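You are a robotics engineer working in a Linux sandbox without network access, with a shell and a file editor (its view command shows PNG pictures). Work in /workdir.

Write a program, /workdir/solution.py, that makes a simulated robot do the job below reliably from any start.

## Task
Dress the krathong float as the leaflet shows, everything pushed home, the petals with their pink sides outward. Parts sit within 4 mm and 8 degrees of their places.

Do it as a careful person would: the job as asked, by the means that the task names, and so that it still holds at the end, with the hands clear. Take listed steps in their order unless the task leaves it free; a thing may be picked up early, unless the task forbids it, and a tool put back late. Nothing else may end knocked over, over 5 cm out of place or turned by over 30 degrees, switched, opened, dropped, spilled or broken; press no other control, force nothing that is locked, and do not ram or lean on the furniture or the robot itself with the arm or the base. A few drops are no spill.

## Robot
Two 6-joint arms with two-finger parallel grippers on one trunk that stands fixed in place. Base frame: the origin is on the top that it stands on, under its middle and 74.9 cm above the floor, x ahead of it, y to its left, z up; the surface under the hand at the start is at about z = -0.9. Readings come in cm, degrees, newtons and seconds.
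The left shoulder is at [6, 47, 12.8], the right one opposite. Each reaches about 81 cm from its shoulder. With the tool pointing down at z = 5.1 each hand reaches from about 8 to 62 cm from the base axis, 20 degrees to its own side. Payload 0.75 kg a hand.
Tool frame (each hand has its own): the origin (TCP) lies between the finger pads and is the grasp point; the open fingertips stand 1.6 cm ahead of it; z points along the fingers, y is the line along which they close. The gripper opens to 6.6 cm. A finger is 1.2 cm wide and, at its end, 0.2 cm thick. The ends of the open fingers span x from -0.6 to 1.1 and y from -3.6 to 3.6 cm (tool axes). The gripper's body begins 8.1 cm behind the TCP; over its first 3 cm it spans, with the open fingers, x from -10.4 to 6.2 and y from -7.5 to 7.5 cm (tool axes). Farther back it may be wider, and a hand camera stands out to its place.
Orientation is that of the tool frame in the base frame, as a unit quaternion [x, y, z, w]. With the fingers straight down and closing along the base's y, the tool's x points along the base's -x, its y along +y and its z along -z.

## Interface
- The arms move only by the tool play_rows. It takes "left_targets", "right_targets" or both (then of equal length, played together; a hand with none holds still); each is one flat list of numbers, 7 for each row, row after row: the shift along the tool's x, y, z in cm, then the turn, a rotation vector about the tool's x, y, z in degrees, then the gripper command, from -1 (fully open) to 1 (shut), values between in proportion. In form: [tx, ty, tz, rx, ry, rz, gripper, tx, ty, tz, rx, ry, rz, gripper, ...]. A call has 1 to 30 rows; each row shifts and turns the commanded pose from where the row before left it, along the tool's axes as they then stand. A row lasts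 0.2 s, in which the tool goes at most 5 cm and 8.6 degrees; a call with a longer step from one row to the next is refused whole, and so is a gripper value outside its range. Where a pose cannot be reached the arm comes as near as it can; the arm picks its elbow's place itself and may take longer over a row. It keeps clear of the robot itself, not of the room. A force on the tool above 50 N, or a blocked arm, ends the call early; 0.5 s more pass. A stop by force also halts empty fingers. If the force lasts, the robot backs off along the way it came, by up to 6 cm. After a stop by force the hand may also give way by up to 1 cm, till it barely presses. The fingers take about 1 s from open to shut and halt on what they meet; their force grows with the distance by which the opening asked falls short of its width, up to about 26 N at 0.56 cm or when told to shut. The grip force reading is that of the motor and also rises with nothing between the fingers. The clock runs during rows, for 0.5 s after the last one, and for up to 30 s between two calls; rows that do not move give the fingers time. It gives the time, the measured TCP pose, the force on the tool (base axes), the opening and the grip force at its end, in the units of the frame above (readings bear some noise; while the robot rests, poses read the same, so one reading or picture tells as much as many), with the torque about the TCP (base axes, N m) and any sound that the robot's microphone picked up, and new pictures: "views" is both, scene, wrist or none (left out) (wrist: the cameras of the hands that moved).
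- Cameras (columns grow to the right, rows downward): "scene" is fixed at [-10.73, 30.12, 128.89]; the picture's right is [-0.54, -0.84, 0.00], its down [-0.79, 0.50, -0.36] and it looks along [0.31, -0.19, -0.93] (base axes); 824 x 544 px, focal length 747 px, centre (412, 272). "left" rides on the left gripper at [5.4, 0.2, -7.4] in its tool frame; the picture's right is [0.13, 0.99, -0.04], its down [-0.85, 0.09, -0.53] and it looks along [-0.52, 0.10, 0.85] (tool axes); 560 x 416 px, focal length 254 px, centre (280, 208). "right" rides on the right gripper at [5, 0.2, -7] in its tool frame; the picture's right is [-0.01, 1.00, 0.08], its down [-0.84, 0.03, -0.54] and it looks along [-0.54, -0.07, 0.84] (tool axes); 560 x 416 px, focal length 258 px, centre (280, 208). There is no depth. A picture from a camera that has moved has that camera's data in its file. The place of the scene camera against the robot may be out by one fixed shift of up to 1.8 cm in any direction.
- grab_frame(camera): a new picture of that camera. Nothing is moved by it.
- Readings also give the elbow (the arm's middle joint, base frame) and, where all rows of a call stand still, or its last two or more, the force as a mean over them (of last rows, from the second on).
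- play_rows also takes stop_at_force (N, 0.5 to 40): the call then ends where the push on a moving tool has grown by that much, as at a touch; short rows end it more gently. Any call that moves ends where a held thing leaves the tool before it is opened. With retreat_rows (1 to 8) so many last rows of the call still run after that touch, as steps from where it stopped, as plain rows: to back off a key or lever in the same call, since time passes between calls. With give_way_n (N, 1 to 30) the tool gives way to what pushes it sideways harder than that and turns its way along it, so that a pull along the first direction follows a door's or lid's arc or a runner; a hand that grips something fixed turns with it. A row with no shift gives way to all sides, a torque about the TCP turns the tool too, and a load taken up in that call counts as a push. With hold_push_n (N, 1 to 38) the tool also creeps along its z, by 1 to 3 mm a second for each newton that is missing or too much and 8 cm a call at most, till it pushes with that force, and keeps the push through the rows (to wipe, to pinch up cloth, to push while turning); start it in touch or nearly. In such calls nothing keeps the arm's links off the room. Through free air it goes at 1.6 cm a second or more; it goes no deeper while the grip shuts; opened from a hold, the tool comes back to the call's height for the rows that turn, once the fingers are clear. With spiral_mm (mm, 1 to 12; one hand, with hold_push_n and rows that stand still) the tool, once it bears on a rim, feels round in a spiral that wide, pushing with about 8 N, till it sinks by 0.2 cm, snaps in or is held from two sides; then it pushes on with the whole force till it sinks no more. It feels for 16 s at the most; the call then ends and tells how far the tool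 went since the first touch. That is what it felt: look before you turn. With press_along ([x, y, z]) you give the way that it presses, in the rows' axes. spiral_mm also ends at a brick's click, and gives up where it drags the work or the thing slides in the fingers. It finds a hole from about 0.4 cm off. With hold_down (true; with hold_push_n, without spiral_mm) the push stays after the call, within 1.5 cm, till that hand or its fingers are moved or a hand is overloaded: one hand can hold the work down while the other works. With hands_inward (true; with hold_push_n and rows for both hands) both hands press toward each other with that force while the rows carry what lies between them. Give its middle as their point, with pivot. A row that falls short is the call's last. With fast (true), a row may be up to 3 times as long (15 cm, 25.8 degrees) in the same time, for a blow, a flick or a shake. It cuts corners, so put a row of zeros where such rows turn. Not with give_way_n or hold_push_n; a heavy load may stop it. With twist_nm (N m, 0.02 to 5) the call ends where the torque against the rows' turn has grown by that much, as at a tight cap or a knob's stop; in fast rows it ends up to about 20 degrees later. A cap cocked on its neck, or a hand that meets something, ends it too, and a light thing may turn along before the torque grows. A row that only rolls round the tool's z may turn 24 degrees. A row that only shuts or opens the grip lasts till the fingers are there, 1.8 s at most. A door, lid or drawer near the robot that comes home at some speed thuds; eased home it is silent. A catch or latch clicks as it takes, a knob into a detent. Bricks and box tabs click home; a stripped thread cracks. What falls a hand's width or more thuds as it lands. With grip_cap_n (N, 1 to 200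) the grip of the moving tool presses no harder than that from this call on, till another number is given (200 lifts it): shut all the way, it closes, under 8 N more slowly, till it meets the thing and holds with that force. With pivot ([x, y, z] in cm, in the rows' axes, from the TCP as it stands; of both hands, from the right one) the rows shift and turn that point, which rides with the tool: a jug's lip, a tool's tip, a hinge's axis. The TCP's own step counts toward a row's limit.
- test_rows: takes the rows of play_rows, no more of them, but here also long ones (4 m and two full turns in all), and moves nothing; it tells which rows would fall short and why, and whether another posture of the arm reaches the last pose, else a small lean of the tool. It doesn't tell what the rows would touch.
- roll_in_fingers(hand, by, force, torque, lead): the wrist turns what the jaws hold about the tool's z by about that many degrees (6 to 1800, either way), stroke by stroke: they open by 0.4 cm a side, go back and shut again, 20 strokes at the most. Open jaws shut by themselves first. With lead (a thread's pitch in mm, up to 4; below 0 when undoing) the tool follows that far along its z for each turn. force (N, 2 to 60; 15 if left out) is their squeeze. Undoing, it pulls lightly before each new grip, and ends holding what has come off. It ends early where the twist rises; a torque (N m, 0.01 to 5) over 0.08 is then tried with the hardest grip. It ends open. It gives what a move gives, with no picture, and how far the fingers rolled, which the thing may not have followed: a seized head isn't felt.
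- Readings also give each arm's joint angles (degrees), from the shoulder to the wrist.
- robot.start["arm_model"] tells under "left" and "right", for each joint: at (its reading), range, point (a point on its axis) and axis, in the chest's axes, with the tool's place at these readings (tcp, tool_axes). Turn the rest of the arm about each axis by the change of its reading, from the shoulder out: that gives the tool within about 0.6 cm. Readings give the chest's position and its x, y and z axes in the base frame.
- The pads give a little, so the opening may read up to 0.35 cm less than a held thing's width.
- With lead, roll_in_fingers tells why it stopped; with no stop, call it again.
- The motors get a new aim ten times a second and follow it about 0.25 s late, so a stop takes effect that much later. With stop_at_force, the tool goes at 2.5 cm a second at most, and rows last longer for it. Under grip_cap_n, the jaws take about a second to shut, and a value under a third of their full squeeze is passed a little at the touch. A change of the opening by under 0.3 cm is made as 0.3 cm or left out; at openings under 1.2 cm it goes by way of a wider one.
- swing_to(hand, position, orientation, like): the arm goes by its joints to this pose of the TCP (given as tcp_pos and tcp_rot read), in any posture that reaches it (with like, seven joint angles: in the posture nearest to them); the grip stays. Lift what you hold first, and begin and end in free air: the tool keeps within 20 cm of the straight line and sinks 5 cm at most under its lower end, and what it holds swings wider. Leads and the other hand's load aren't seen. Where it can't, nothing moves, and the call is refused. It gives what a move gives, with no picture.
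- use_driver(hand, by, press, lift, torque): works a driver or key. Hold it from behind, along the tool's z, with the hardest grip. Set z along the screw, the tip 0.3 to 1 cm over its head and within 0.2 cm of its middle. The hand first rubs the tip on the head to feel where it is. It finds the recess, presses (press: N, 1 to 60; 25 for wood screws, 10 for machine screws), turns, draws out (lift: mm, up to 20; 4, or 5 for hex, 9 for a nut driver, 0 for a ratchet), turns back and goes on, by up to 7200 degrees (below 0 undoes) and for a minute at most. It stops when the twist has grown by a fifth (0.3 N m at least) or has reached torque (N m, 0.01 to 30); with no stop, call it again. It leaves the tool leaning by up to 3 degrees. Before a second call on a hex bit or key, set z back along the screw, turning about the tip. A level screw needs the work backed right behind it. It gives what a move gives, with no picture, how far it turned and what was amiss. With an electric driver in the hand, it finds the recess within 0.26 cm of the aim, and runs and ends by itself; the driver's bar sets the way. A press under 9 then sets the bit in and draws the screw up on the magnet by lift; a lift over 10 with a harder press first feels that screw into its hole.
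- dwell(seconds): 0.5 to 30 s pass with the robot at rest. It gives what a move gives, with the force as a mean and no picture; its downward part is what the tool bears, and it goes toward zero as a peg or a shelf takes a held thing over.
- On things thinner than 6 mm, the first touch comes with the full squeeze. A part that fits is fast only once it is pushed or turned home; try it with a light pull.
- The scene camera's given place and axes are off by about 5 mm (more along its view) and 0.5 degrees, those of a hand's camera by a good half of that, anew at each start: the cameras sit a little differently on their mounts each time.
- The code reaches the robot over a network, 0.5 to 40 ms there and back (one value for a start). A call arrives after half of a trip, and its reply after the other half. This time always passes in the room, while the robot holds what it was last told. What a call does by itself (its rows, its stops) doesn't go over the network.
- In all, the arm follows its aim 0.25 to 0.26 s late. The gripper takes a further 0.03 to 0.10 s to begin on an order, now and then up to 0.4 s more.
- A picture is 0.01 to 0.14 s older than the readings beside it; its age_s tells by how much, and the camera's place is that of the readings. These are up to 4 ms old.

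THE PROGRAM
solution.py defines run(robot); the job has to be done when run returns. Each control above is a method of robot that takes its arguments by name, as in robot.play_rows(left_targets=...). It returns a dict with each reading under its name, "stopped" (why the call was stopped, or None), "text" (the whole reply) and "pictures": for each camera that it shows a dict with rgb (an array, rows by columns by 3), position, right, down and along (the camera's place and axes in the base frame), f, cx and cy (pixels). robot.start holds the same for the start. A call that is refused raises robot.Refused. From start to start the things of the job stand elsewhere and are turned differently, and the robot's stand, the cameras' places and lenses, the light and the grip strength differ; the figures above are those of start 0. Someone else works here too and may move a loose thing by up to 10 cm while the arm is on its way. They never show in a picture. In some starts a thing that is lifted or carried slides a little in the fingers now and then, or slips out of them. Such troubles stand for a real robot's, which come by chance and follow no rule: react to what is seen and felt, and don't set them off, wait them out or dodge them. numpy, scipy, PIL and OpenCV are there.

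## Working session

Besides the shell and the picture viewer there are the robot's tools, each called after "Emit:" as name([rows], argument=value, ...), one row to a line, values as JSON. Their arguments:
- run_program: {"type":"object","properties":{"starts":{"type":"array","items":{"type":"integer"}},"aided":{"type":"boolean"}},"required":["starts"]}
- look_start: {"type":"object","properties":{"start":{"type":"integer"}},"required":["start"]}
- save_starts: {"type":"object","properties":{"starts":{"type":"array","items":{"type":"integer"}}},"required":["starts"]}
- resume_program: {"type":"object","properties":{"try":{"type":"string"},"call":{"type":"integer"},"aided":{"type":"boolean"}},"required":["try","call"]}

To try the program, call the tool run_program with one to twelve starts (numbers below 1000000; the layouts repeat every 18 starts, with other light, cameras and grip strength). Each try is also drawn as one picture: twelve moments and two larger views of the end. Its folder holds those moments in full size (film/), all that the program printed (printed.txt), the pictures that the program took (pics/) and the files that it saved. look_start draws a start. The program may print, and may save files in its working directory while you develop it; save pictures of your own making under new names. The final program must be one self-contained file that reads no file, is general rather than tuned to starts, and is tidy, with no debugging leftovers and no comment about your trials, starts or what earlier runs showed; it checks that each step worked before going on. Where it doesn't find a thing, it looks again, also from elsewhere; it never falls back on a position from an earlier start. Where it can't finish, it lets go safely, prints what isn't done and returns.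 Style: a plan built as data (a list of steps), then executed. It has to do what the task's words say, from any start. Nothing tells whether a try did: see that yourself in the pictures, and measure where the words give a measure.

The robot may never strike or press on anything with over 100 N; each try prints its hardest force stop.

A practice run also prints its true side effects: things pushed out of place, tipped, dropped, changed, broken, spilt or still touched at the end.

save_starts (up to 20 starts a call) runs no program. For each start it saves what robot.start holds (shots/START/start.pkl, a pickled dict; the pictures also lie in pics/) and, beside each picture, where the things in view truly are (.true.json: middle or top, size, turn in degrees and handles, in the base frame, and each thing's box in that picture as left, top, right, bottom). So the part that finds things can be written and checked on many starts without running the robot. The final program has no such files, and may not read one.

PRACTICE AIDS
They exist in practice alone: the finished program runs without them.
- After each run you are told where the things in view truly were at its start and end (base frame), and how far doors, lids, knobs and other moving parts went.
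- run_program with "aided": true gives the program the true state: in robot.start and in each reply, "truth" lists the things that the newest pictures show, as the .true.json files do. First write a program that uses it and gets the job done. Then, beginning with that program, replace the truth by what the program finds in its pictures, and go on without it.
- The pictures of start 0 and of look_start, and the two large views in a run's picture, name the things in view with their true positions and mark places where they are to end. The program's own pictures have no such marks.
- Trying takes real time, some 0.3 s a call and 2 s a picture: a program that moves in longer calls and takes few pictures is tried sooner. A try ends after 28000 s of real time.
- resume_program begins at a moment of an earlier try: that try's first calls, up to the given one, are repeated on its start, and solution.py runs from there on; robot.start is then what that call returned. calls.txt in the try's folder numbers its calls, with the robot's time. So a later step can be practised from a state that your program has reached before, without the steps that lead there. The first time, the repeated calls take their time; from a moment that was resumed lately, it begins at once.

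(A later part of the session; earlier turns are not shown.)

```bash
cd /workdir && cat src/60_job.py
```

```text
# ---------------------------------------------------------------- the job

# Views as turn from the arm's own heading, lean and roll in degrees, and distance.
HIGH_VIEWS = [(0, 15, 0, 22), (0, 25, 80, 21), (0, 22, 145, 21), (30, 30, 60, 21), (-30, 30, 0, 21),
              (-25, 25, -80, 22), (0, 22, -145, 21), (25, 15, -60, 24)]
LOW_VIEWS = [(-60, 35, 0, 19), (-30, 20, 0, 23), (-20, 45, 0, 19), (0, 30, 0, 16), (20, 45, 0, 19),
             (30, 20, 0, 23), (60, 35, 0, 19)]
WIDE_VIEWS = [(-40, 22, 0, 40), (-10, 15, 0, 35), (35, 18, 0, 37), (70, 22, 0, 40)]
FLOAT_VIEWS = [[(-25, 12, 0, 36), (25, 25, 0, 36)], [(-15, 32, 0, 33), (40, 18, 0, 34)],
               [(-45, 25, 0, 34), (10, 18, 0, 31)]]
# Small moves that may bring a hidden hole into view, as rise, shift and tilt in degrees; the smallest come first.
PEEKS = sorted(itertools.product((0.5, 2.5, 5, 8), np.vstack([ring(way, 12 if way else 1) for way in range(6)]),
                                 (0, 8, 16, 24)), key=lambda peek: peek[0] / 2 + np.linalg.norm(peek[1]) + peek[2] / 3)
RESTS = [(22, 26, 28, -50), (28, 42, 28, -10)]  # where the left hand waits, with its heading in degrees
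IN_HAND = np.array([0.3, 0.12, 0.3, 0.025, 0.08, 0.025])  # how far a part may sit off, along and round the tool's axes


class Job:
    """Carries out steps, each of which checks its own result."""

    def __init__(self, robot):
        self.arms = [Arm(robot, hand) for hand in HANDS]
        for arm, partner in zip(self.arms, self.arms[::-1]):
            arm.partner = partner
        self.homes = {arm: arm.tool for arm in self.arms}
        self.room, self.leaflet, self.stations = None, None, {}
        self.sightings, self.calibrated = [], False
        self.failures = []  # the tool poses of grasps that went wrong
        self.close_ups = []  # pictures in which a part was not as expected
        self.knacks = {key: Knack() for key in itertools.product(self.arms, ORDER)}
        self.float_views = itertools.cycle(FLOAT_VIEWS)
        self.side_view = None  # the other hand's picture of the held part, with the holding tool's pose then

    def execute(self, plan):
        for step in plan:
            trace("STEP", step.action)  #D
            try:
                getattr(self, step.action)(*step.args)
            except Trouble:
                self.failures += [grasp.part.pose @ grasp.tool for grasp in step.args if isinstance(grasp, Grasp)]
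                raise

    def count(self):
        return len(self.room.seated()) if self.room else 0

    def preparation(self):
        """The steps that find out how things stand, at the start or after a trouble."""
        if not self.calibrated:
            actions = ["wake", "find_float", "learn_arms", "survey", "choose_stations", "refine_arms"]
        elif any(arm.kind for arm in self.arms):
            actions = ["wake", "inspect_float", "choose_stations"]
        else:
            actions = ["wake", "inspect_float", "survey", "choose_stations"]
        return [Step(action) for action in actions]

    def dressing(self):
        """The steps that dress the float; where it stands too tight for them, it is first drawn into the open."""
        try:
            return Planner(self.room, self.arms, self.failures).plan()
        except Trouble:
            self.execute([Step("draw_float", (min(ring(4.5, 16), key=self.room.crowding),))] + self.preparation())
            return Planner(self.room, self.arms, self.failures).plan()

    # ------------------------------------------------------------ getting about

    def wake(self):
        for arm in self.arms:
            arm.resume()
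            if arm.kind and not arm.feels(arm.kind):
                trace("LOST", arm.kind.name, arm.tool[:3, 3], arm.width)  #D
                arm.kind = arm.hold = None

    def move(self, arm, goal, elbow_room=0.0):
        """Whether the tool got to a pose by a clear way; it stays where that is too near the other arm."""
        q, space = arm.chain.inverse(goal, margin=4 * DEG), Space(self.room, arm)
        if q is None:
            raise Trouble("the %s hand can't reach its goal" % arm.hand)
        legs = space.way(q) if space.room_to_partner(q) > elbow_room else None
        for leg in legs or []:
            arm.follow(leg)
        return legs is not None

    def travel(self, arm, goal, elbow_room=5.0):
        """Take the tool to a pose, sending the other hand as far off as it takes."""
        for rests, need in [((), elbow_room), (RESTS, 5.0), (RESTS[1:], 0.0)]:
            if rests:
                self.park(arm.partner, rests)
            if self.move(arm, goal, need):
                return
        raise Trouble("the %s hand has no clear way" % arm.hand)

    def retire(self, arm, rests):
        poses = [pose((x, y * arm.side, z), tool_axes(turn * DEG * arm.side, 18 * DEG)) for x, y, z, turn in rests]
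        return any(gap(arm.tool, T)[0] < 2 for T in poses) or any(self.move(arm, T) for T in poses)

    def park(self, arm, rests=RESTS):
        """Take a hand to its own side; where the other one hems it in, that one goes first."""
        if not self.retire(arm, rests) and not (self.retire(arm.partner, RESTS) and self.retire(arm, rests)):
            raise Trouble("the %s hand has no clear way" % arm.hand)

    def roomy(self, arm, T, need=2.0):
        q = arm.chain.inverse(T)
        return q is not None and overhang(q) < 13.5 and Space(self.room, arm).room_to_things(q) > need

    def look_at(self, arm, target, views):
        """Pictures of a target from these views, or from the nearest ones that the arm can take."""
        arm.fingers(Arm.OPEN)
        self.park(arm.partner)
        for turn, lean, roll, distance in views:
            heading = arm.chain.heading(target) + arm.side * turn * DEG
            for factor, more in itertools.product((1, 1.15, 0.85, 1.3), (0, 10, -10, 20)):
                T = arm.view(target, heading, (lean + more) * DEG, roll * DEG, distance * factor)
                if self.roomy(arm, T):
                    self.travel(arm, T)
                    yield arm.look()
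                    break
            else:  #D
                trace("no view", arm.hand, turn, lean, roll, distance)  #D

    # ------------------------------------------------------------ getting to know the room

    def find_float(self):
        """Find the float roughly, and take the room round it as filled till it has been seen."""
        level, glances = FLOAT_HEIGHT - 0.6, [(0, 0), (30, 4), (45, 0), (0, -6), (30, -10), (-25, 2)]
        for (turn, shift), arm in itertools.product(glances, self.arms):
            view = pose((shift, 0, 0)) @ self.homes[arm] @ flat_pose(0, 0, 0, arm.side * turn * DEG)
            if self.room:
                self.travel(arm, view)
            else:
                arm.partner.go(self.homes[arm.partner])
                arm.go(view)
            shot = arm.look()
            pixels, holes = match_holes(shot, level, 0.96, 1.0)
            trace("find", arm.hand, holes)  #D
            if len(holes) >= 10:
                self.room = Room(fit_flat(HOLES[holes] * 0.96, shot.on_level(pixels, level)), 0.96)
                return
        raise Trouble("the float is not to be seen")

    def sight(self, shot, within):
        """Keep where a picture shows the holes; gives the float's pose by them, which must be as expected."""
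        room = self.room
        pixels, holes = match_holes(shot, room.top[2, 3], room.scale, 0.8)
        trace("sight", shot.arm.hand, len(holes))  #D
        if len(holes) < 9:
            return room.top
        self.sightings.append((shot, pixels, holes))
        top = fit_flat(HOLES[holes] * room.scale, shot.on_level(pixels, room.top[2, 3]))
        if gap(top, room.top)[0] > within:
            raise Trouble("the float has been moved")
        return top

    def fit_arms(self):
        """Fit the arms' errors to the sightings; gives the float's pose and size."""
        before = [arm.errors for arm in self.arms]
        if all(sum(shot.arm is arm for shot, _, _ in self.sightings) >= 4 for arm in self.arms):
            top, scale, misses = calibrate(self.arms, self.sightings, self.room.top, self.room.scale)
            trace("cal", top[:3, 3], yaw_of(top) / DEG, scale * 100, misses.max(), len(misses), [round(np.abs(a.errors / ERROR_SPREAD).max(), 1) for a in self.arms])  #D
            if np.sum(misses > 0.7) < 2 and all(np.abs(arm.errors / ERROR_SPREAD).max() < 7 for arm in self.arms):
                return top, scale
        for arm, errors in zip(self.arms, before):
            arm.assume(errors)
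        raise Trouble("the float's holes don't fit together from view to view")

    def learn_arms(self):
        """Measure the arms' errors, and the float's place and size, on its holes."""
        self.sightings, self.leaflet, self.stations = [], None, {}
        first, second = self.arms
        for arm, views in [(first, HIGH_VIEWS[:5]), (second, HIGH_VIEWS), (first, HIGH_VIEWS[5:])]:
            for shot in self.look_at(arm, self.room.top[:3, 3], views):
                self.room.top = self.sight(shot, 12.0)
        self.room = Room(*self.fit_arms())

    def refine_arms(self):
        """Measure the arms again in postures like those that they will work in."""
        for arm in self.arms:
            for T in (self.stations[arm.partner][2], self.stations[arm][1], self.stations[arm][0]):
                self.travel(arm, T)
                self.sight(arm.look(), 2.0)
            for shot in self.look_at(arm, self.room.top[:3, 3], LOW_VIEWS):
                self.sight(shot, 2.0)
            self.park(arm)
        self.room.correct(*self.fit_arms())
        self.calibrated = True

    def inspect_float(self):
        """See where the float stands now, and what sits in it."""
        room = self.room
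        arm = min(self.arms, key=lambda arm: (arm.kind is not None, gap(arm.tool, room.top)[0]))
        shots = list(self.look_at(arm, room.top[:3, 3], next(self.float_views)))
        top = locate_float(shots, room)
        if gap(top, room.top)[0] > 1.5:
            self.stations = {}
        room.move_float(top)
        room.parts = [part for part in room.parts if part.hole is None] + seated_parts(shots, room)

    def survey(self):
        """Find the leaflet, the racks and the parts that stand in them."""
        room, shots, self.close_ups = self.room, self.close_ups, []
        for turn, shift in [(0, (0, 0)), (-15, (10, -2)), (15, (-3, -8))]:
            for arm in self.arms:
                centre = np.array([self.homes[arm][0, 3] + shift[0], (27 + shift[1]) * arm.side, room.top[2, 3]])
                shots += self.look_at(arm, centre, [(first + turn, *rest) for first, *rest in WIDE_VIEWS])
                self.leaflet = self.leaflet or find_leaflet(shots + [shot for shot, _, _ in self.sightings], room)
                room.fixtures["ahead"] = self.leaflet or room.fixtures["ahead"]
            racks, standing = find_racks(shots, room), []
            for name in ("petal", "marigold", "candle", "incense") if racks else ():
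                standing += standing_parts(shots, room, racks.values(), room.kinds[name], standing)
            if len(standing) + len(room.seated()) == len(HOLES):
                room.parts = [*room.seated().values(), *standing]
                room.fixtures.update(racks)
                return
        raise Trouble("not all parts are to be seen")

    def choose_stations(self):
        self.stations = self.stations or {arm: self.station(arm) for arm in self.arms}

    def station(self, holder):
        """A free spot near the float: the poses in which one hand shows short and long parts and the other looks."""
        room, watcher, choices = self.room, holder.partner, []
        showing, watching = Space(room, holder, loaded=False), Space(room, watcher, loaded=False)
        for away, aside, lift in itertools.product((15, 13, 17, 9, 5), (0, 3, -3, 6, -6), (0, 3, 10)):
            spot = np.array([room.top[0, 3] - away, room.top[1, 3] + aside, room.table + 4 + lift])
            low = pose(spot + UP * 5, tool_axes(holder.chain.heading(spot) + holder.side * 25 * DEG, 32 * DEG))
            shown = [holder.chain.inverse(T) for T in (low, raised(low, 7))]
            if any(q is None for q in shown) or (away < 12 and lift < 10):
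                continue
            free = min(distances(room.walls(), spot[None])[0], cdist([spot + UP * 4], showing.points).min() - 3,
                       *map(showing.room_to_things, shown))
            for turn, lean, distance in [(10, 40, 24), (0, 42, 24), (0, 46, 26), (-10, 46, 28)]:
                heading = watcher.chain.heading(spot) + watcher.side * turn * DEG
                watch = watcher.view(spot + UP * 3.5, heading, lean * DEG, 0, distance)
                q = watcher.chain.inverse(watch)
                if q is not None:
                    apart = min(room_between(Space.body(watcher, q), Space.body(holder, p)) for p in shown)
                    drawback = abs(away - 15) + abs(aside) + 2 * lift + distance - turn / 5
                    choices.append((min(3, free, apart, watching.room_to_things(q)) - 0.03 * drawback,
                                    (low, raised(low, 7), watch)))
        if not choices:
            raise Trouble("there is no spot where the hands can meet")
        trace("station", holder.hand, max(c[0] for c in choices), max(choices, key=lambda c: c[0])[1][0][:3, 3])  #D
        return max(choices, key=lambda choice: choice[0])[1]

    # ------------------------------------------------------------ handling parts

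    def draw_float(self, shift):
        """Lay two fingertips on the middle of the float and slide it along a shift, as far as the soft arm follows."""
        spot = self.room.top[:3, 3] + UP * FINGER[0, 2]
        arm = min(self.arms, key=lambda arm: (arm.kind is not None, np.linalg.norm(spot - arm.chain.shoulder)))
        touch = pose(spot, tool_axes(arm.chain.heading(spot), 12 * DEG))
        arm.fingers(3.0)
        self.travel(arm, raised(touch, 3))
        if not self.roomy(arm, raised(touch, 1), 0.5):
            raise Trouble("the float stands too tight to be dressed")
        arm.lower(touch, PAD)
        arm.press(touch, PAD, 1.0, 3)
        arm.go(pose(shift) @ arm.tool, 0.3, hold_push_n=4)
        trace("drawn", arm.offset(touch, PAD), arm.force)  #D
        arm.resume()
        arm.draw(PAD, 3)

    def sight_part(self, arm, part, spread):
        """A standing part's pose as the hand's camera has it now; None where it isn't there, or not that way round."""
        room, T, shot = self.room, part.pose, arm.look()
        if part.hole is not None:
            T = register(shot, room)[0] @ inv(room.top) @ T
        fits = [fit_pose([(shot, np.eye(4))], part.kind.solids, T @ flat_pose(0, 0, 0, turn), np.array(spread),
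                         floor=room.floor(part), blinds=room.blinds(but=part), runs=2)
                for turn in ((0,) if part.kind.round else (0, np.pi))]
        scores = [mean_match(matches) for _, matches in fits]
        trace("part", part.kind.name, part.hole, (inv(T) @ fits[0][0])[:3, 3], rotvec((inv(T) @ fits[0][0])[:3, :3]) / DEG, np.array(scores))  #D
        keep("part", [shot], part.kind.solids, fits[0][0], room.floor(part))  #D
        if scores[0] > max(0.24 if part.hole is None and part.kind.round else 0.28, scores[-1] - 0.08):
            return fits[0][0]
        self.close_ups = [shot]
        return None

    def pick(self, grasp):
        arm, part, kind = grasp.arm, grasp.part, grasp.part.kind
        arm.fingers(kind.opening + (0.6 if part.hole is None else 0))
        self.travel(arm, backed(part.pose @ grasp.tool, BACK))
        slack = 0.45 if part.hole is None else 0.2
        found = self.sight_part(arm, part, [slack, slack, 0.05, 0.01, 0.01, 1e-4 if kind.round else 0.02])
        if found is None:
            raise Trouble("the %s is not where it was" % kind.name)
        if part.hole is None:
            self.room.move_rack(part, found)
        goal = found @ grasp.tool
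        arm.go(raised(goal, 1.0))
        arm.lower(goal, PAD)
        if np.hypot(*arm.offset(goal, PAD)[:2]) > 0.1:
            arm.creep(goal, PAD, 0)
        hold = inv(arm.tool) @ found
        hold[1, 3] -= (hold @ grasp.tool)[1, 3]
        arm.fingers(0, kind.force)
        trace("grip", arm.width)  #D
        self.room.parts.remove(part)
        arm.kind, arm.hold = kind, hold
        if arm.feels(kind):
            arm.draw(hold[:3, 3], self.room.depth + 0.8)
            if arm.push > -Arm.BURDEN:
                return
            arm.lower(goal, PAD)
        self.let_go(arm, part)
        raise Trouble("the %s did not come out freely" % kind.name)

    def let_go(self, arm, part):
        arm.kind = arm.hold = None
        self.room.parts.append(part)
        arm.fingers(part.kind.opening)
        arm.go(backed(arm.tool, BACK))

    def gauge(self, arm):
        """Measure with both hands' cameras how the part sits in the fingers."""
        low, high, watch = self.stations[arm]
        shown = between(low, high, np.clip((np.linalg.norm(arm.hold[:3, 3]) - 6) / 6, 0, 1))
        self.travel(arm, shown, 5.0 if gap(arm.partner.tool, watch)[0] > 1.5 else 0.0)
        if gap(arm.partner.tool, watch)[0] > 1.5 and not self.move(arm.partner, watch):
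            self.stations = {}
            self.park(arm)
            raise Trouble("the %s hand has no clear way" % arm.partner.hand)
        arm.partner.fingers(Arm.OPEN)
        own = arm.look()
        self.side_view = arm.partner.look(), own.tool
        views = [(own, own.tool), self.side_view]
        fits = {width: fit_pose(views, arm.kind.solids, arm.hold, IN_HAND * width, about=pose(PAD), runs=2)
                for width in (1, 2.5, 5)}
        best = max(fits, key=lambda width: mean_match(fits[width][1]) - 0.01 * width)
        hold, matches = fit_pose(views, arm.kind.solids, fits[best][0], IN_HAND, about=np.eye(4), runs=3)
        trace("gauge", arm.kind.name, hold[:3, 3], hold[:3, 3] - arm.hold[:3, 3], rotvec(hold[:3, :3] @ arm.hold[:3, :3].T) / DEG, np.array([mean_match([m]) for m in matches]), arm.width, best)  #D
        keep("gauge", [own, self.side_view[0]], arm.kind.solids, own.tool @ hold)  #D
        if mean_match(matches[:1]) < 0.22 or mean_match(matches[1:]) < 0.3:
            raise Trouble("the %s is not in the fingers as it should be" % arm.kind.name)
        arm.hold = hold

    def over_hole(self, grasp, top):
        """The tool pose that has the held part upright on the mouth of its hole."""
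        room, hold = self.room, grasp.arm.hold
        mouth = top @ inv(room.top) @ room.mouth(grasp.part.hole)
        spin = yaw_of(grasp.tool) - yaw_of(inv(hold)) if grasp.part.kind.round else 0.0
        return mouth @ flat_pose(0, 0, 0, spin) @ inv(hold)

    def aim(self, grasp):
        """Hover over the hole and see exactly where it is; gives the tool pose for the part's tip on it."""
        arm, room = grasp.arm, self.room
        goal = self.over_hole(grasp, room.top)
        self.travel(arm, raised(goal, HOVER + 2))
        arm.go(raised(goal, HOVER))
        shot = arm.look()
        hold, matches = fit_pose([(shot, shot.tool), self.side_view], arm.kind.solids, arm.hold, IN_HAND,
                                 about=np.eye(4), runs=2)
        trace("hover", hold[:3, 3] - arm.hold[:3, 3], np.array([mean_match([m]) for m in matches]), arm.width)  #D
        keep("hover", [shot], arm.kind.solids, shot.tool @ hold)  #D
        if mean_match(matches[:1]) < 0.25 or gap(hold, arm.hold)[0] > 0.2:
            return None
        arm.hold = between(arm.hold, hold, 0.5)
        return self.over_hole(grasp, self.sight_hole(shot, grasp.part.hole))

    def sight_hole(self, shot, hole, may_peek=True):
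        """The float's pose as the hovering hand sees it; the hand steps aside for that where no hole shows."""
        arm, room = shot.arm, self.room
        held = [(solid, shot.tool @ arm.hold) for solid in arm.kind.solids]
        top, found = register(shot, room)
        if len(found) < 4 and not float_in_place(shot, room, held):
            raise Trouble("the float is not where it was")
        room.move_float(flat_pose(*top[:2, 3], room.top[2, 3], yaw_of(top)))
        path = may_peek and hole not in found and len(found) < 2 and self.way_to_peek(shot, hole, held)
        if path:
            arm.follow(path, 1.2)
            top = self.sight_hole(arm.look(), hole, False)
            arm.follow(path[-2::-1], 1.2)
            arm.go(raised(shot.tool, 1.0))
            arm.go(shot.tool)
        return top

    def way_to_peek(self, shot, hole, held):
        """A short clear way from the place of a picture to one that shows the hole, or None."""
        arm, room = shot.arm, self.room
        space, rim = Space(room, arm), apply(room.mouth(hole), ring(0.7, 8))
        need = min(0.7, 0.8 * space.rooms(arm.q).min())
        for rise, shift, tilt in PEEKS:
            T = pose(shift) @ raised(shot.tool, rise) @ pose(PAD, rot([0, tilt * DEG, 0])) @ pose(-PAD)
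            back = shot.tool @ inv(T)
            if shot.sees(apply(back, rim), held + [(solid, back @ P) for solid, P in room.blinds()]).all():
                up = arm.chain.line(arm.q, raised(shot.tool, rise))
                across = up and arm.chain.line(up[-1], T)
                if across and space.clear(up + across, need):
                    trace("peek", rise, shift, tilt)  #D
                    return up + across
        return None

    def insert(self, grasp):
        """Set the held part into its hole and push it home, measuring it anew where it may have shifted."""
        arm, knack = grasp.arm, self.knacks[grasp.arm, grasp.part.kind.name]
        for attempt in range(9):
            goal = self.aim(grasp)
            if goal is not None:
                trace("shift", knack.SHIFTS[knack.best])  #D
                goal, tip = knack.correct(goal), arm.hold[:3, 3]
                home = self.push_home(arm, goal, tip)
                depth = -arm.offset(goal, tip)[2]
                trace("SUNK" if home else "MISS", arm.kind.name, grasp.part.hole, attempt, depth)  #D
                knack.learn(home)
                arm.ease(tip)
                if home:
                    return
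                arm.draw(tip, depth + 0.8)
            if goal is None or attempt % 3 == 0 or depth > 0.4:
                self.gauge(arm)
        raise Trouble("the %s won't go home" % arm.kind.name)

    def push_home(self, arm, goal, tip):
        """Whether the tip goes freely into the hole, not giving way in the fingers, and is then felt on its bottom."""
        kind, depth = arm.kind, self.room.depth
        arm.line_up(goal, tip)
        if arm.press(goal, tip, 0.65, kind.touch) < 0.5 or not self.sits_firm(arm):
            return False
        goal = pose(arm.offset(goal, tip) * [1, 1, 0]) @ goal
        arm.press(goal, tip, depth - 0.4, kind.push)
        force = np.clip(arm.push + kind.touch, kind.touch, kind.push)
        return abs(arm.press(goal, tip, depth + 0.6, force) - depth) < 0.5

    def sits_firm(self, arm):
        """Whether the hand's camera shows the held part as it was measured."""
        shot, spread = arm.look(), np.array([0.15, 0.1, 0.2, 0.08, 0.1, 0.04])
        hold, matches = fit_pose([(shot, shot.tool)], arm.kind.solids, arm.hold, spread, about=pose(PAD),
                                 floor=self.room.top[2, 3], blinds=self.room.blinds(), runs=2)
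        trace("entered", (inv(arm.hold) @ hold)[:3, 3], np.array([gap(hold, arm.hold)[1] / DEG, mean_match(matches), len(matches[0])]))  #D
        keep("entered", [shot], arm.kind.solids, shot.tool @ hold)  #D
        return mean_match(matches) > 0.25 and gap(hold, arm.hold)[0] < arm.kind.leeway

    def release(self, grasp):
        """Let go of the part, and see that it stays."""
        arm, part = grasp.arm, grasp.part
        part.pose = self.room.seat(part.hole)
        self.let_go(arm, part)
        if self.sight_part(arm, part, [0.05, 0.05, 0.3, 0.03, 0.03, 1e-4 if part.kind.round else 0.04]) is None:
            raise Trouble("the %s did not stay in its hole" % part.kind.name)

    def check_dressing(self):
        if self.count() < len(HOLES):
            raise Trouble("a part has left the float")

    def carry_aside(self, arm):
        if arm.kind:
            self.travel(arm, self.station(arm)[1])

    def put_down(self, arm):
        """Lower what a hand still holds till it touches, and let go there."""
        if arm.kind:
            points = np.vstack([apply(arm.tool @ arm.hold, arm.kind.skin), hand_corners(arm.tool, Arm.OPEN)])
            arm.lower(raised(arm.tool, self.room.table + 0.3 - points[:, 2].min()), PAD)
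            arm.kind = arm.hold = None
        arm.fingers(Arm.OPEN)


def run(robot):
    job, troubles = Job(robot), []
    setbacks = (Trouble, robot.Refused, ValueError, RuntimeError)  # the last two come from fits that break down
    expose(job)  #D
    ending = [Step("inspect_float"), Step("check_dressing")] + [Step("park", (arm,)) for arm in job.arms]
    while len(troubles) < 20 and sum(count == job.count() for count, _ in troubles) < 4:
        try:
            job.execute(job.preparation())
            job.execute(job.dressing() + ending)
            print("The krathong is dressed.")
            return
        except setbacks as trouble:
            trace("TROUBLE", trouble if isinstance(trouble, Trouble) else traceback.format_exc())  #D
            troubles.append((job.count(), trouble))
    retreat = [Step(action, (arm,)) for action in ("carry_aside", "put_down", "park") for arm in job.arms]
    for step in [Step("wake")] + retreat if job.room else []:
        try:
            job.execute([step])
        except setbacks as trouble:
            print("Could not %s: %s." % (step.action.replace("_", " "), trouble))
    lacking = [name for hole, name in enumerate(HOLE_KINDS) if not job.room or hole not in job.room.seated()]
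    print("Not done, since %s. The float lacks: %s." % (troubles[-1][1], ", ".join(lacking) or "nothing"))
```

```bash
cd /workdir && cat src/10_base.py src/15_shapes.py
```

```text
"""Dress a krathong float: marigolds, petals, candle and incense, in the leaflet's order.

Lengths are in cm and angles in radians unless a name says otherwise.
"""
import copy
import heapq
import itertools
from dataclasses import dataclass
from functools import lru_cache

import cv2
import numpy as np
from scipy.optimize import least_squares
from scipy.spatial import ConvexHull
from scipy.spatial.distance import cdist
from scipy.spatial.transform import Rotation

HANDS = ("left", "right")
OTHER = {"left": "right", "right": "left"}  #D
JOINTS = [0, 1, 3, 4, 5, 6]
DEG = np.pi / 180
UP = np.array([0.0, 0.0, 1.0])
WRIST = np.array([0.0, 0.0, -20.0])  # in the tool frame
PAD = np.array([0.25, 0.0, 0.7])  # the middle of the pads, in the tool frame


class Trouble(Exception):
    """A step did not work out."""


# ---------------------------------------------------------------- poses

def rot(v):
    """Rotation matrix of a rotation vector."""
    return cv2.Rodrigues(np.asarray(v, float))[0]


def rotvec(R):
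    return cv2.Rodrigues(R)[0].ravel()


def pose(p=(0, 0, 0), R=None):
    T = np.eye(4)
    T[:3, 3] = p
    if R is not None:
        T[:3, :3] = R
    return T


def flat_pose(x, y, z, yaw):
    return pose((x, y, z), rot(UP * yaw))


def inv(T):
    return pose(-T[:3, :3].T @ T[:3, 3], T[:3, :3].T)


def apply(T, points):
    return np.asarray(points, float) @ T[:3, :3].T + T[:3, 3]


def raised(T, height):
    return pose(UP * height) @ T


def backed(T, way):
    return T @ pose(-UP * way)


def bearing(v):
    return np.arctan2(v[1], v[0])


def yaw_of(T):
    return bearing(T[:, 0])


def wrap(angle):
    return (angle + np.pi) % (2 * np.pi) - np.pi


def unit(v):
    return v / np.linalg.norm(v, axis=-1, keepdims=True)


def between(A, B, t):
    turn = rot(t * rotvec(A[:3, :3].T @ B[:3, :3]))
    return pose(A[:3, 3] + t * (B[:3, 3] - A[:3, 3]), A[:3, :3] @ turn)


def gap(A, B):
    """Distance and angle between two poses."""
    return np.linalg.norm(A[:3, 3] - B[:3, 3]), np.linalg.norm(rotvec(A[:3, :3].T @ B[:3, :3]))


def tool_axes(heading, lean=0.0, roll=0.0):
    """Fingers down, swung by lean toward the heading, then rolled about themselves."""
    return rot(UP * heading) @ rot([0, -lean, 0]) @ np.diag([-1.0, 1.0, -1.0]) @ rot(UP * roll)


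def ring(radius, count):
    a = np.arange(count) * 2 * np.pi / count
    return radius * np.c_[np.cos(a), np.sin(a), 0 * a]


# ---------------------------------------------------------------- kinematics

def overhang(q):
    """How far the upper arm leans outward or back from its base, where no camera has looked."""
    return -30 * np.sin(q[1]) * max(np.sin(q[0]), 0.65)


class Chain:
    """One arm's joints, from the model that the robot gives."""

    def __init__(self, model, chest):
        self.at = np.array(model["at"])[JOINTS] * DEG
        self.limits = np.array(model["range"])[JOINTS] * DEG
        self.points = np.array(model["point"])[JOINTS] + chest
        self.axes = unit(np.array(model["axis"])[JOINTS])
        axes = Rotation.from_matrix(np.array(model["tool_axes"]).T).as_matrix()
        self.tool = pose(np.array(model["tcp"]) + chest, axes)
        self.shoulder = self.points[1]

    def bent(self, errors):
        """This chain with each joint's zero turned and its seat shifted and tilted, a row of seven for each."""
        chain, W = copy.deepcopy(self), np.eye(4)
        for i, (point, axis, error) in enumerate(zip(self.points, self.axes, errors)):
            W = W @ pose(point + error[1:4], rot(error[4:]) @ rot(axis * error[0])) @ pose(-point)
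            chain.points[i], chain.axes[i] = apply(W, point), W[:3, :3] @ axis
        chain.tool = W @ self.tool
        return chain

    def frames(self, q):
        """Tool pose, and a point and the axis of each joint."""
        R, t = np.eye(3), np.zeros(3)
        points, axes = np.empty((6, 3)), np.empty((6, 3))
        for i in range(6):
            points[i], axes[i] = R @ self.points[i] + t, R @ self.axes[i]
            R = R @ rot(self.axes[i] * (q[i] - self.at[i]))
            t = points[i] - R @ self.points[i]
        return pose(t, R) @ self.tool, points, axes

    def forward(self, q):
        return self.frames(q)[0]

    def jacobian(self, q, point=(0, 0, 0)):
        T, points, axes = self.frames(q)
        return T, np.vstack([np.cross(axes, apply(T, point) - points).T, axes.T])

    def heading(self, p):
        return bearing(p - self.shoulder)

    def seed(self, T):
        """Joint angles near the usual elbow-up posture for a tool pose."""
        q = np.array([0, 15, 85, 0, 65, 0]) * DEG
        turn = wrap(self.heading(apply(T, WRIST)) - self.heading(self.points[4]))
        q[0] = self.at[0] + turn * self.axes[0][2]
        S, _, axes = self.frames(q)
        D = S[:3, :3].T @ T[:3, :3]
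        q[5] = np.arctan2(D[1, 0] - D[0, 1], D[0, 0] + D[1, 1]) * np.sign(axes[5] @ S[:3, 2])
        return q

    def stretch(self, T):
        """How far the wrist is from the shoulder at a tool pose."""
        return np.linalg.norm(apply(T, WRIST) - self.shoulder)

    def allows(self, q, margin):
        """Whether the joints keep a margin from their limits, the wrist is bent and the elbow is tucked in."""
        room = np.minimum(q - self.limits[:, 0], self.limits[:, 1] - q) * [1, 1, 1, 1, 1, 2]
        return room.min() > margin and q[4] > 7 * DEG + margin and overhang(q) < 20 - 20 * margin

    def inverse(self, T, near=None, margin=10 * DEG):
        """Joint angles for a tool pose, or None where it is out of reach."""
        if self.stretch(T) > 60 - 6 * margin:
            return None
        q = self.seed(T) if near is None else np.array(near)
        for _ in range(25):
            S, J = self.jacobian(q)
            miss = np.r_[T[:3, 3] - S[:3, 3], 20 * rotvec(T[:3, :3] @ S[:3, :3].T)]
            if np.abs(miss).max() < 2e-3:
                q[5] = wrap(q[5]) if near is None else q[5]
                return q if self.allows(q, margin) else None
            J[3:] *= 20
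            step = np.linalg.solve(J.T @ J + 0.05 * np.eye(6), J.T @ miss)
            q += step * min(1.0, 0.5 / np.abs(step).max())
        return None

    def line(self, q, goal):
        """Joint angles along the straight way from a posture to a tool pose, or None where it can't be gone."""
        T = self.forward(q)
        length, angle = gap(T, goal)
        count = int(max(length / 2.0, angle / (6 * DEG))) + 1
        path = [q]
        for i in range(count):
            path.append(self.inverse(between(T, goal, (i + 1) / count), path[-1], 2.5 * DEG))
            if path[-1] is None or np.abs(path[-1] - path[-2]).max() > 30 * DEG:
                return None
        return path[1:]

# ---------------------------------------------------------------- shapes

# Each colour as the logs of red and of blue over green, overdrawn so that paler views still lean to it.
TINTS = {"green": (-1.3, -1.3), "orange": (1.5, -1.0), "yellow": (0.15, -2.0), "pink": (1.0, 0.6),
         "purple": (0.9, 1.3), "red": (1.5, 0.1), "tan": (0.45, -1.4)}


class Solid:
    """A convex piece of one colour."""

    def __init__(self, corners, tint=None):
        self.corners, self.tint = np.asarray(corners, float), tint
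        hull = ConvexHull(self.corners)
        self.faces = hull.equations
        self.planes = np.unique(self.faces.round(5), axis=0)
        self.sides = np.c_[np.repeat(np.arange(len(self.faces)), 3), hull.neighbors.ravel()]
        self.edges = self.corners[hull.simplices[:, [1, 2, 2, 0, 0, 1]].reshape(-1, 2)]
        self.middle = self.corners.mean(0)
        self.radius = np.linalg.norm(self.corners - self.middle, axis=1).max()

    def scaled(self, scale):
        return Solid(self.corners * scale, self.tint)

    def hit(self, eye, points):
        """Where the ray from the eye through each point enters the piece: 1 at the point, inf for nowhere."""
        rate = (points - eye) @ self.planes[:, :3].T + 1e-9
        t = -(self.planes[:, :3] @ eye + self.planes[:, 3]) / rate
        enter, leave = np.where(rate < 0, t, -np.inf).max(1), np.where(rate > 0, t, np.inf).min(1)
        return np.where((enter < leave) & (leave > 0), enter, np.inf)

    def outline(self, eye, spacing):
        """Points of the outline, so many radians apart, their outward normals and the piece's width there."""
        front = self.faces[:, :3] @ eye + self.faces[:, 3] > 0
        a, b = self.edges[front[self.sides[:, 0]] & ~front[self.sides[:, 1]]].transpose(1, 0, 2)
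        ends = np.r_[0, np.cumsum(np.linalg.norm(unit(a - eye) - unit(b - eye), axis=1))]
        at = np.interp(np.arange(spacing / 2, ends[-1], spacing), ends, np.arange(len(ends)))
        a, b = a[at.astype(int)], b[at.astype(int)]
        points = a + (at % 1)[:, None] * (b - a)
        normals = unit(np.cross(b - a, points - eye))
        normals *= np.sign(np.sum(normals * (points - self.middle), axis=1))[:, None]
        steps = np.array([0.1, 0.2, 0.3, 0.45, 0.7, 1.0])
        inside = points[:, None] - normals[:, None] * steps[:, None]
        covered = np.isfinite(self.hit(eye, inside.reshape(-1, 3))).reshape(-1, len(steps))
        return points, normals, (covered * steps).max(1, initial=0) + 0.05

    def skin(self, spacing):
        """Points along the edges."""
        a, b = self.edges.transpose(1, 0, 2)
        t = np.linspace(0, 1, int(4 * self.radius / spacing) + 2)[:, None, None]
        points = np.vstack([self.corners, (a + t * (b - a)).reshape(-1, 3)])
        return points[np.unique((points / spacing).round(), axis=0, return_index=True)[1]]


def turned(tint, *rings, count=12):
    """A round piece from (height, radius) pairs."""
    return Solid(np.vstack([ring(radius, count) + UP * height for height, radius in rings]), tint)


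def mirrored(tint, *corners):
    """A piece from the corners on its +y side."""
    return Solid([(x, side * y, z) for x, y, z in corners for side in (1, -1)], tint)


def box(xs, ys, zs):
    return Solid(list(itertools.product(xs, ys, zs)))


def distances(placed, points):
    """How far each point is at the least from the nearest of the (solid, pose) pairs; below 0 inside."""
    planes = np.vstack([solid.planes @ inv(T) for solid, T in placed]).astype(np.float32)
    firsts = np.cumsum([len(solid.planes) for solid, _ in placed[:-1]], dtype=int)
    heights = planes[:, :3] @ points.T.astype(np.float32) + planes[:, 3:]
    return np.min([block.max(0) for block in np.split(heights, firsts)], axis=0)


# The hand in its tool frame: a finger with its pad on y = 0, then rail, motor, two cameras and wrist.
FINGER = np.array([(x, y, z) for z, xs, ys in [(1.65, (-0.35, 0.85), (0, 0.35)), (-4.5, (-2.3, 2.5), (0.45, 2.6)),
                                                 (-7.0, (-2.5, 2.7), (0.45, 2.6))] for x in xs for y in ys])
FINGERS = {side: Solid(FINGER * [1, side, 1]) for side in (1, -1)}
HAND = [box((-3.6, 3.3), (-7.6, 7.6), (-10, -7)), box((-2.6, 2.6), (-2.6, 2.6), (-16, -10)),
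        box((4.2, 6.3), (-0.8, 1.4), (-9.2, -7)), box((-11.6, -3.5), (-2.4, 2.4), (-13.4, -9.5)),
        turned(None, (-15, 3.5), (-19, 5), (-24, 4), count=8)]
HAND_SKIN = np.vstack([solid.skin(3.0) for solid in HAND] + [solid.corners for solid in HAND])
# The trunk, the arms' bases, and the unseen room outside them.
SURROUND = [Solid(np.vstack([ring(5.5, 10) + (3, 0, -2), ring(5.5, 10) + (3, 0, 5), ring(4, 10) + (-10, 0, 45)])),
            *[Solid(np.vstack([ring(8, 10) + (6, 47 * side, z) for z in (-2, 16)])) for side in (1, -1)],
            *[box((-90, 90), (66 * side, 99 * side), (-9, 90)) for side in (1, -1)]]


def finger_solids(tool, width):
    return [(finger, tool @ pose((0, side * width / 2, 0))) for side, finger in FINGERS.items()]


def hand_corners(tool, width):
    return np.vstack([apply(tool, HAND_SKIN)] + [apply(T, solid.corners) for solid, T in finger_solids(tool, width)])


def room_to_points(tool, width, points):
    """The room between the hand and each point; all but the fingers count with a margin."""
    rooms = np.full(len(points), 5.0)
    near = np.linalg.norm(points - apply(tool, (-2, 0, -7)), axis=1) < 16
    rooms[near] = np.minimum(distances(finger_solids(tool, width), points[near]),
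                             distances([(solid, tool) for solid in HAND], points[near]) - 0.5)
    return rooms


def room_to_walls(tool, width, walls):
    rooms = distances(walls, hand_corners(tool, width))
    return min(rooms[:len(HAND_SKIN)].min() - 0.7, rooms.min())


# ---------------------------------------------------------------- the kit

# The kit's shapes at full size; its true size is measured on the float.
FLOAT_RADIUS, FLOAT_HEIGHT, RACK_HEIGHT, DEPTH = 10.0, 4.0, 2.6, 2.03
HOLES = np.vstack([np.zeros((1, 3)), ring(8.6, 8), ring(5.2, 5), ring(2.3, 3)])
HOLE_KINDS = ["candle"] + ["petal"] * 8 + ["marigold"] * 5 + ["incense"] * 3
HOLE_AREAS = np.array([1.14] + [0.43] * 8 + [0.13] * 5 + [0.06] * 3)
ORDER = ("marigold", "petal", "candle", "incense")

# A part's frame starts at its tip, with z along it and x toward a petal's pink side.
PETAL_FOLD = [(-0.4, 2.17, 6.26), (-0.19, 2.17, 6.26), (0.45, 0, 6.26)]
SHAPES = {
    "marigold": [turned("orange", *[(3.8 + 1.5 * np.sin(a), 1.78 * np.cos(a)) for a in np.linspace(-1.3, 1.3, 6)]),
                 turned("green", (2.0, 0.33), (2.75, 0.6), count=8),
                 turned("tan", (0, 0.03), (0.42, 0.18), (2.1, 0.18), count=8)],
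    "petal": [mirrored("green", (-0.4, 1.9, 2), (-0.19, 1.9, 2), (0.45, 0.6, 2), (-0.4, 2.75, 4.15),
                       (-0.19, 2.75, 4.15), (0.46, 1.2, 3.8), *PETAL_FOLD),
              mirrored("green", *PETAL_FOLD, (1.03, 0.1, 9.7), (1.27, 0.1, 9.7)),
              mirrored("pink", *[(x, y, z) for x in (0.47, 0.5) for y, z in [(0.47, 2), (0.85, 3.57), (0, 5.2)]]),
              mirrored("tan", *[(x, 0.54, z) for x in (-0.17, 0.17) for z in (0, 2.05)])],
    "candle": [turned("yellow", (0, 0.45), (0.25, 0.61), (10.0, 0.61), (10.7, 0.18))],
    "incense": [turned("purple", (5.23, 0.21), (17.05, 0.21), count=8),
                turned("red", (0, 0.03), (0.35, 0.125), (5.23, 0.125), count=8)],
}
# Thickness between the pads, how far off one picture may put the tip, and the heights that show the colour.
TRAITS = {"marigold": (3.2, 0.9, (3.8,)), "petal": (0.9, 0.9, (5.8, 6.6, 7.4)),
          "candle": (1.2, 1.9, (3, 4.5, 6, 7.5, 9)), "incense": (0.45, 0.9, (6, 7.5, 9, 10.5, 12, 14, 16))}
# In N: the grip, a push that means a touch, and the hardest push inside a hole.
FORCES = {"marigold": (10, 3.5, 5), "petal": (22, 4, 15), "candle": (20, 4, 10), "incense": (20, 2.5, 2.5)}
# Where the pads go (x and z), the tilt of the faces there, and the fingers' leans with their drawbacks.
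GRIPS = {"marigold": [(0, 3.85, 0, {25: 0, 35: 0.1, 45: 0.5})],
         "petal": [(0.05, 4.6, 0, {35: 0, 45: 0.3}),
                   (0.2, 7.05, 11, {-8: 1.0, 0: 0.7, 8: 0.5, 16: 0.4, 25: 0.4, 35: 0.4, 45: 0.6})],
         "candle": [(0, 8.2, 0, {20: 0.1, 30: 0, 40: 0.3})],
         "incense": [(0, 11.5, 0, {15: 0.2, 20: 0.1, 25: 0, 32: 0.2}), (0, 14, 0, {12: 0.7, 20: 0.6, 30: 0.6})]}


class Kind:
    """One kind of part at the kit's true size."""

    def __init__(self, name, scale):
        self.name, self.round = name, name != "petal"
        self.holes = [i for i, kind in enumerate(HOLE_KINDS) if kind == name]
        self.solids = [solid.scaled(scale) for solid in SHAPES[name]]
        self.skin = np.vstack([solid.skin(0.8) for solid in self.solids])
        self.length = max(solid.corners[:, 2].max() for solid in self.solids) + 0.4
        self.skin = np.vstack([self.skin, [*self.skin[self.skin[:, 2].argmax(), :2], self.length]])
        self.force, self.touch, self.push = FORCES[name]
        thickness, self.leeway, heights = TRAITS[name]
        self.thickness, self.core = thickness * scale, np.array(heights) * scale
        self.opening = self.thickness + 1.2
        if name == "marigold":
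            self.skin[:, :2] *= 0.92  # its fringe gives way
        self.grips = [(pose((x * scale, 0, z * scale), rot([0, tilt * DEG, 0]) @ tool_axes(side * 90 * DEG, lean * DEG))
                       @ pose(-PAD), drawback)
                      for x, z, tilt, leans in GRIPS[name] for lean, drawback in leans.items()
                      for side in ((0,) if self.round else (1, -1))]
```

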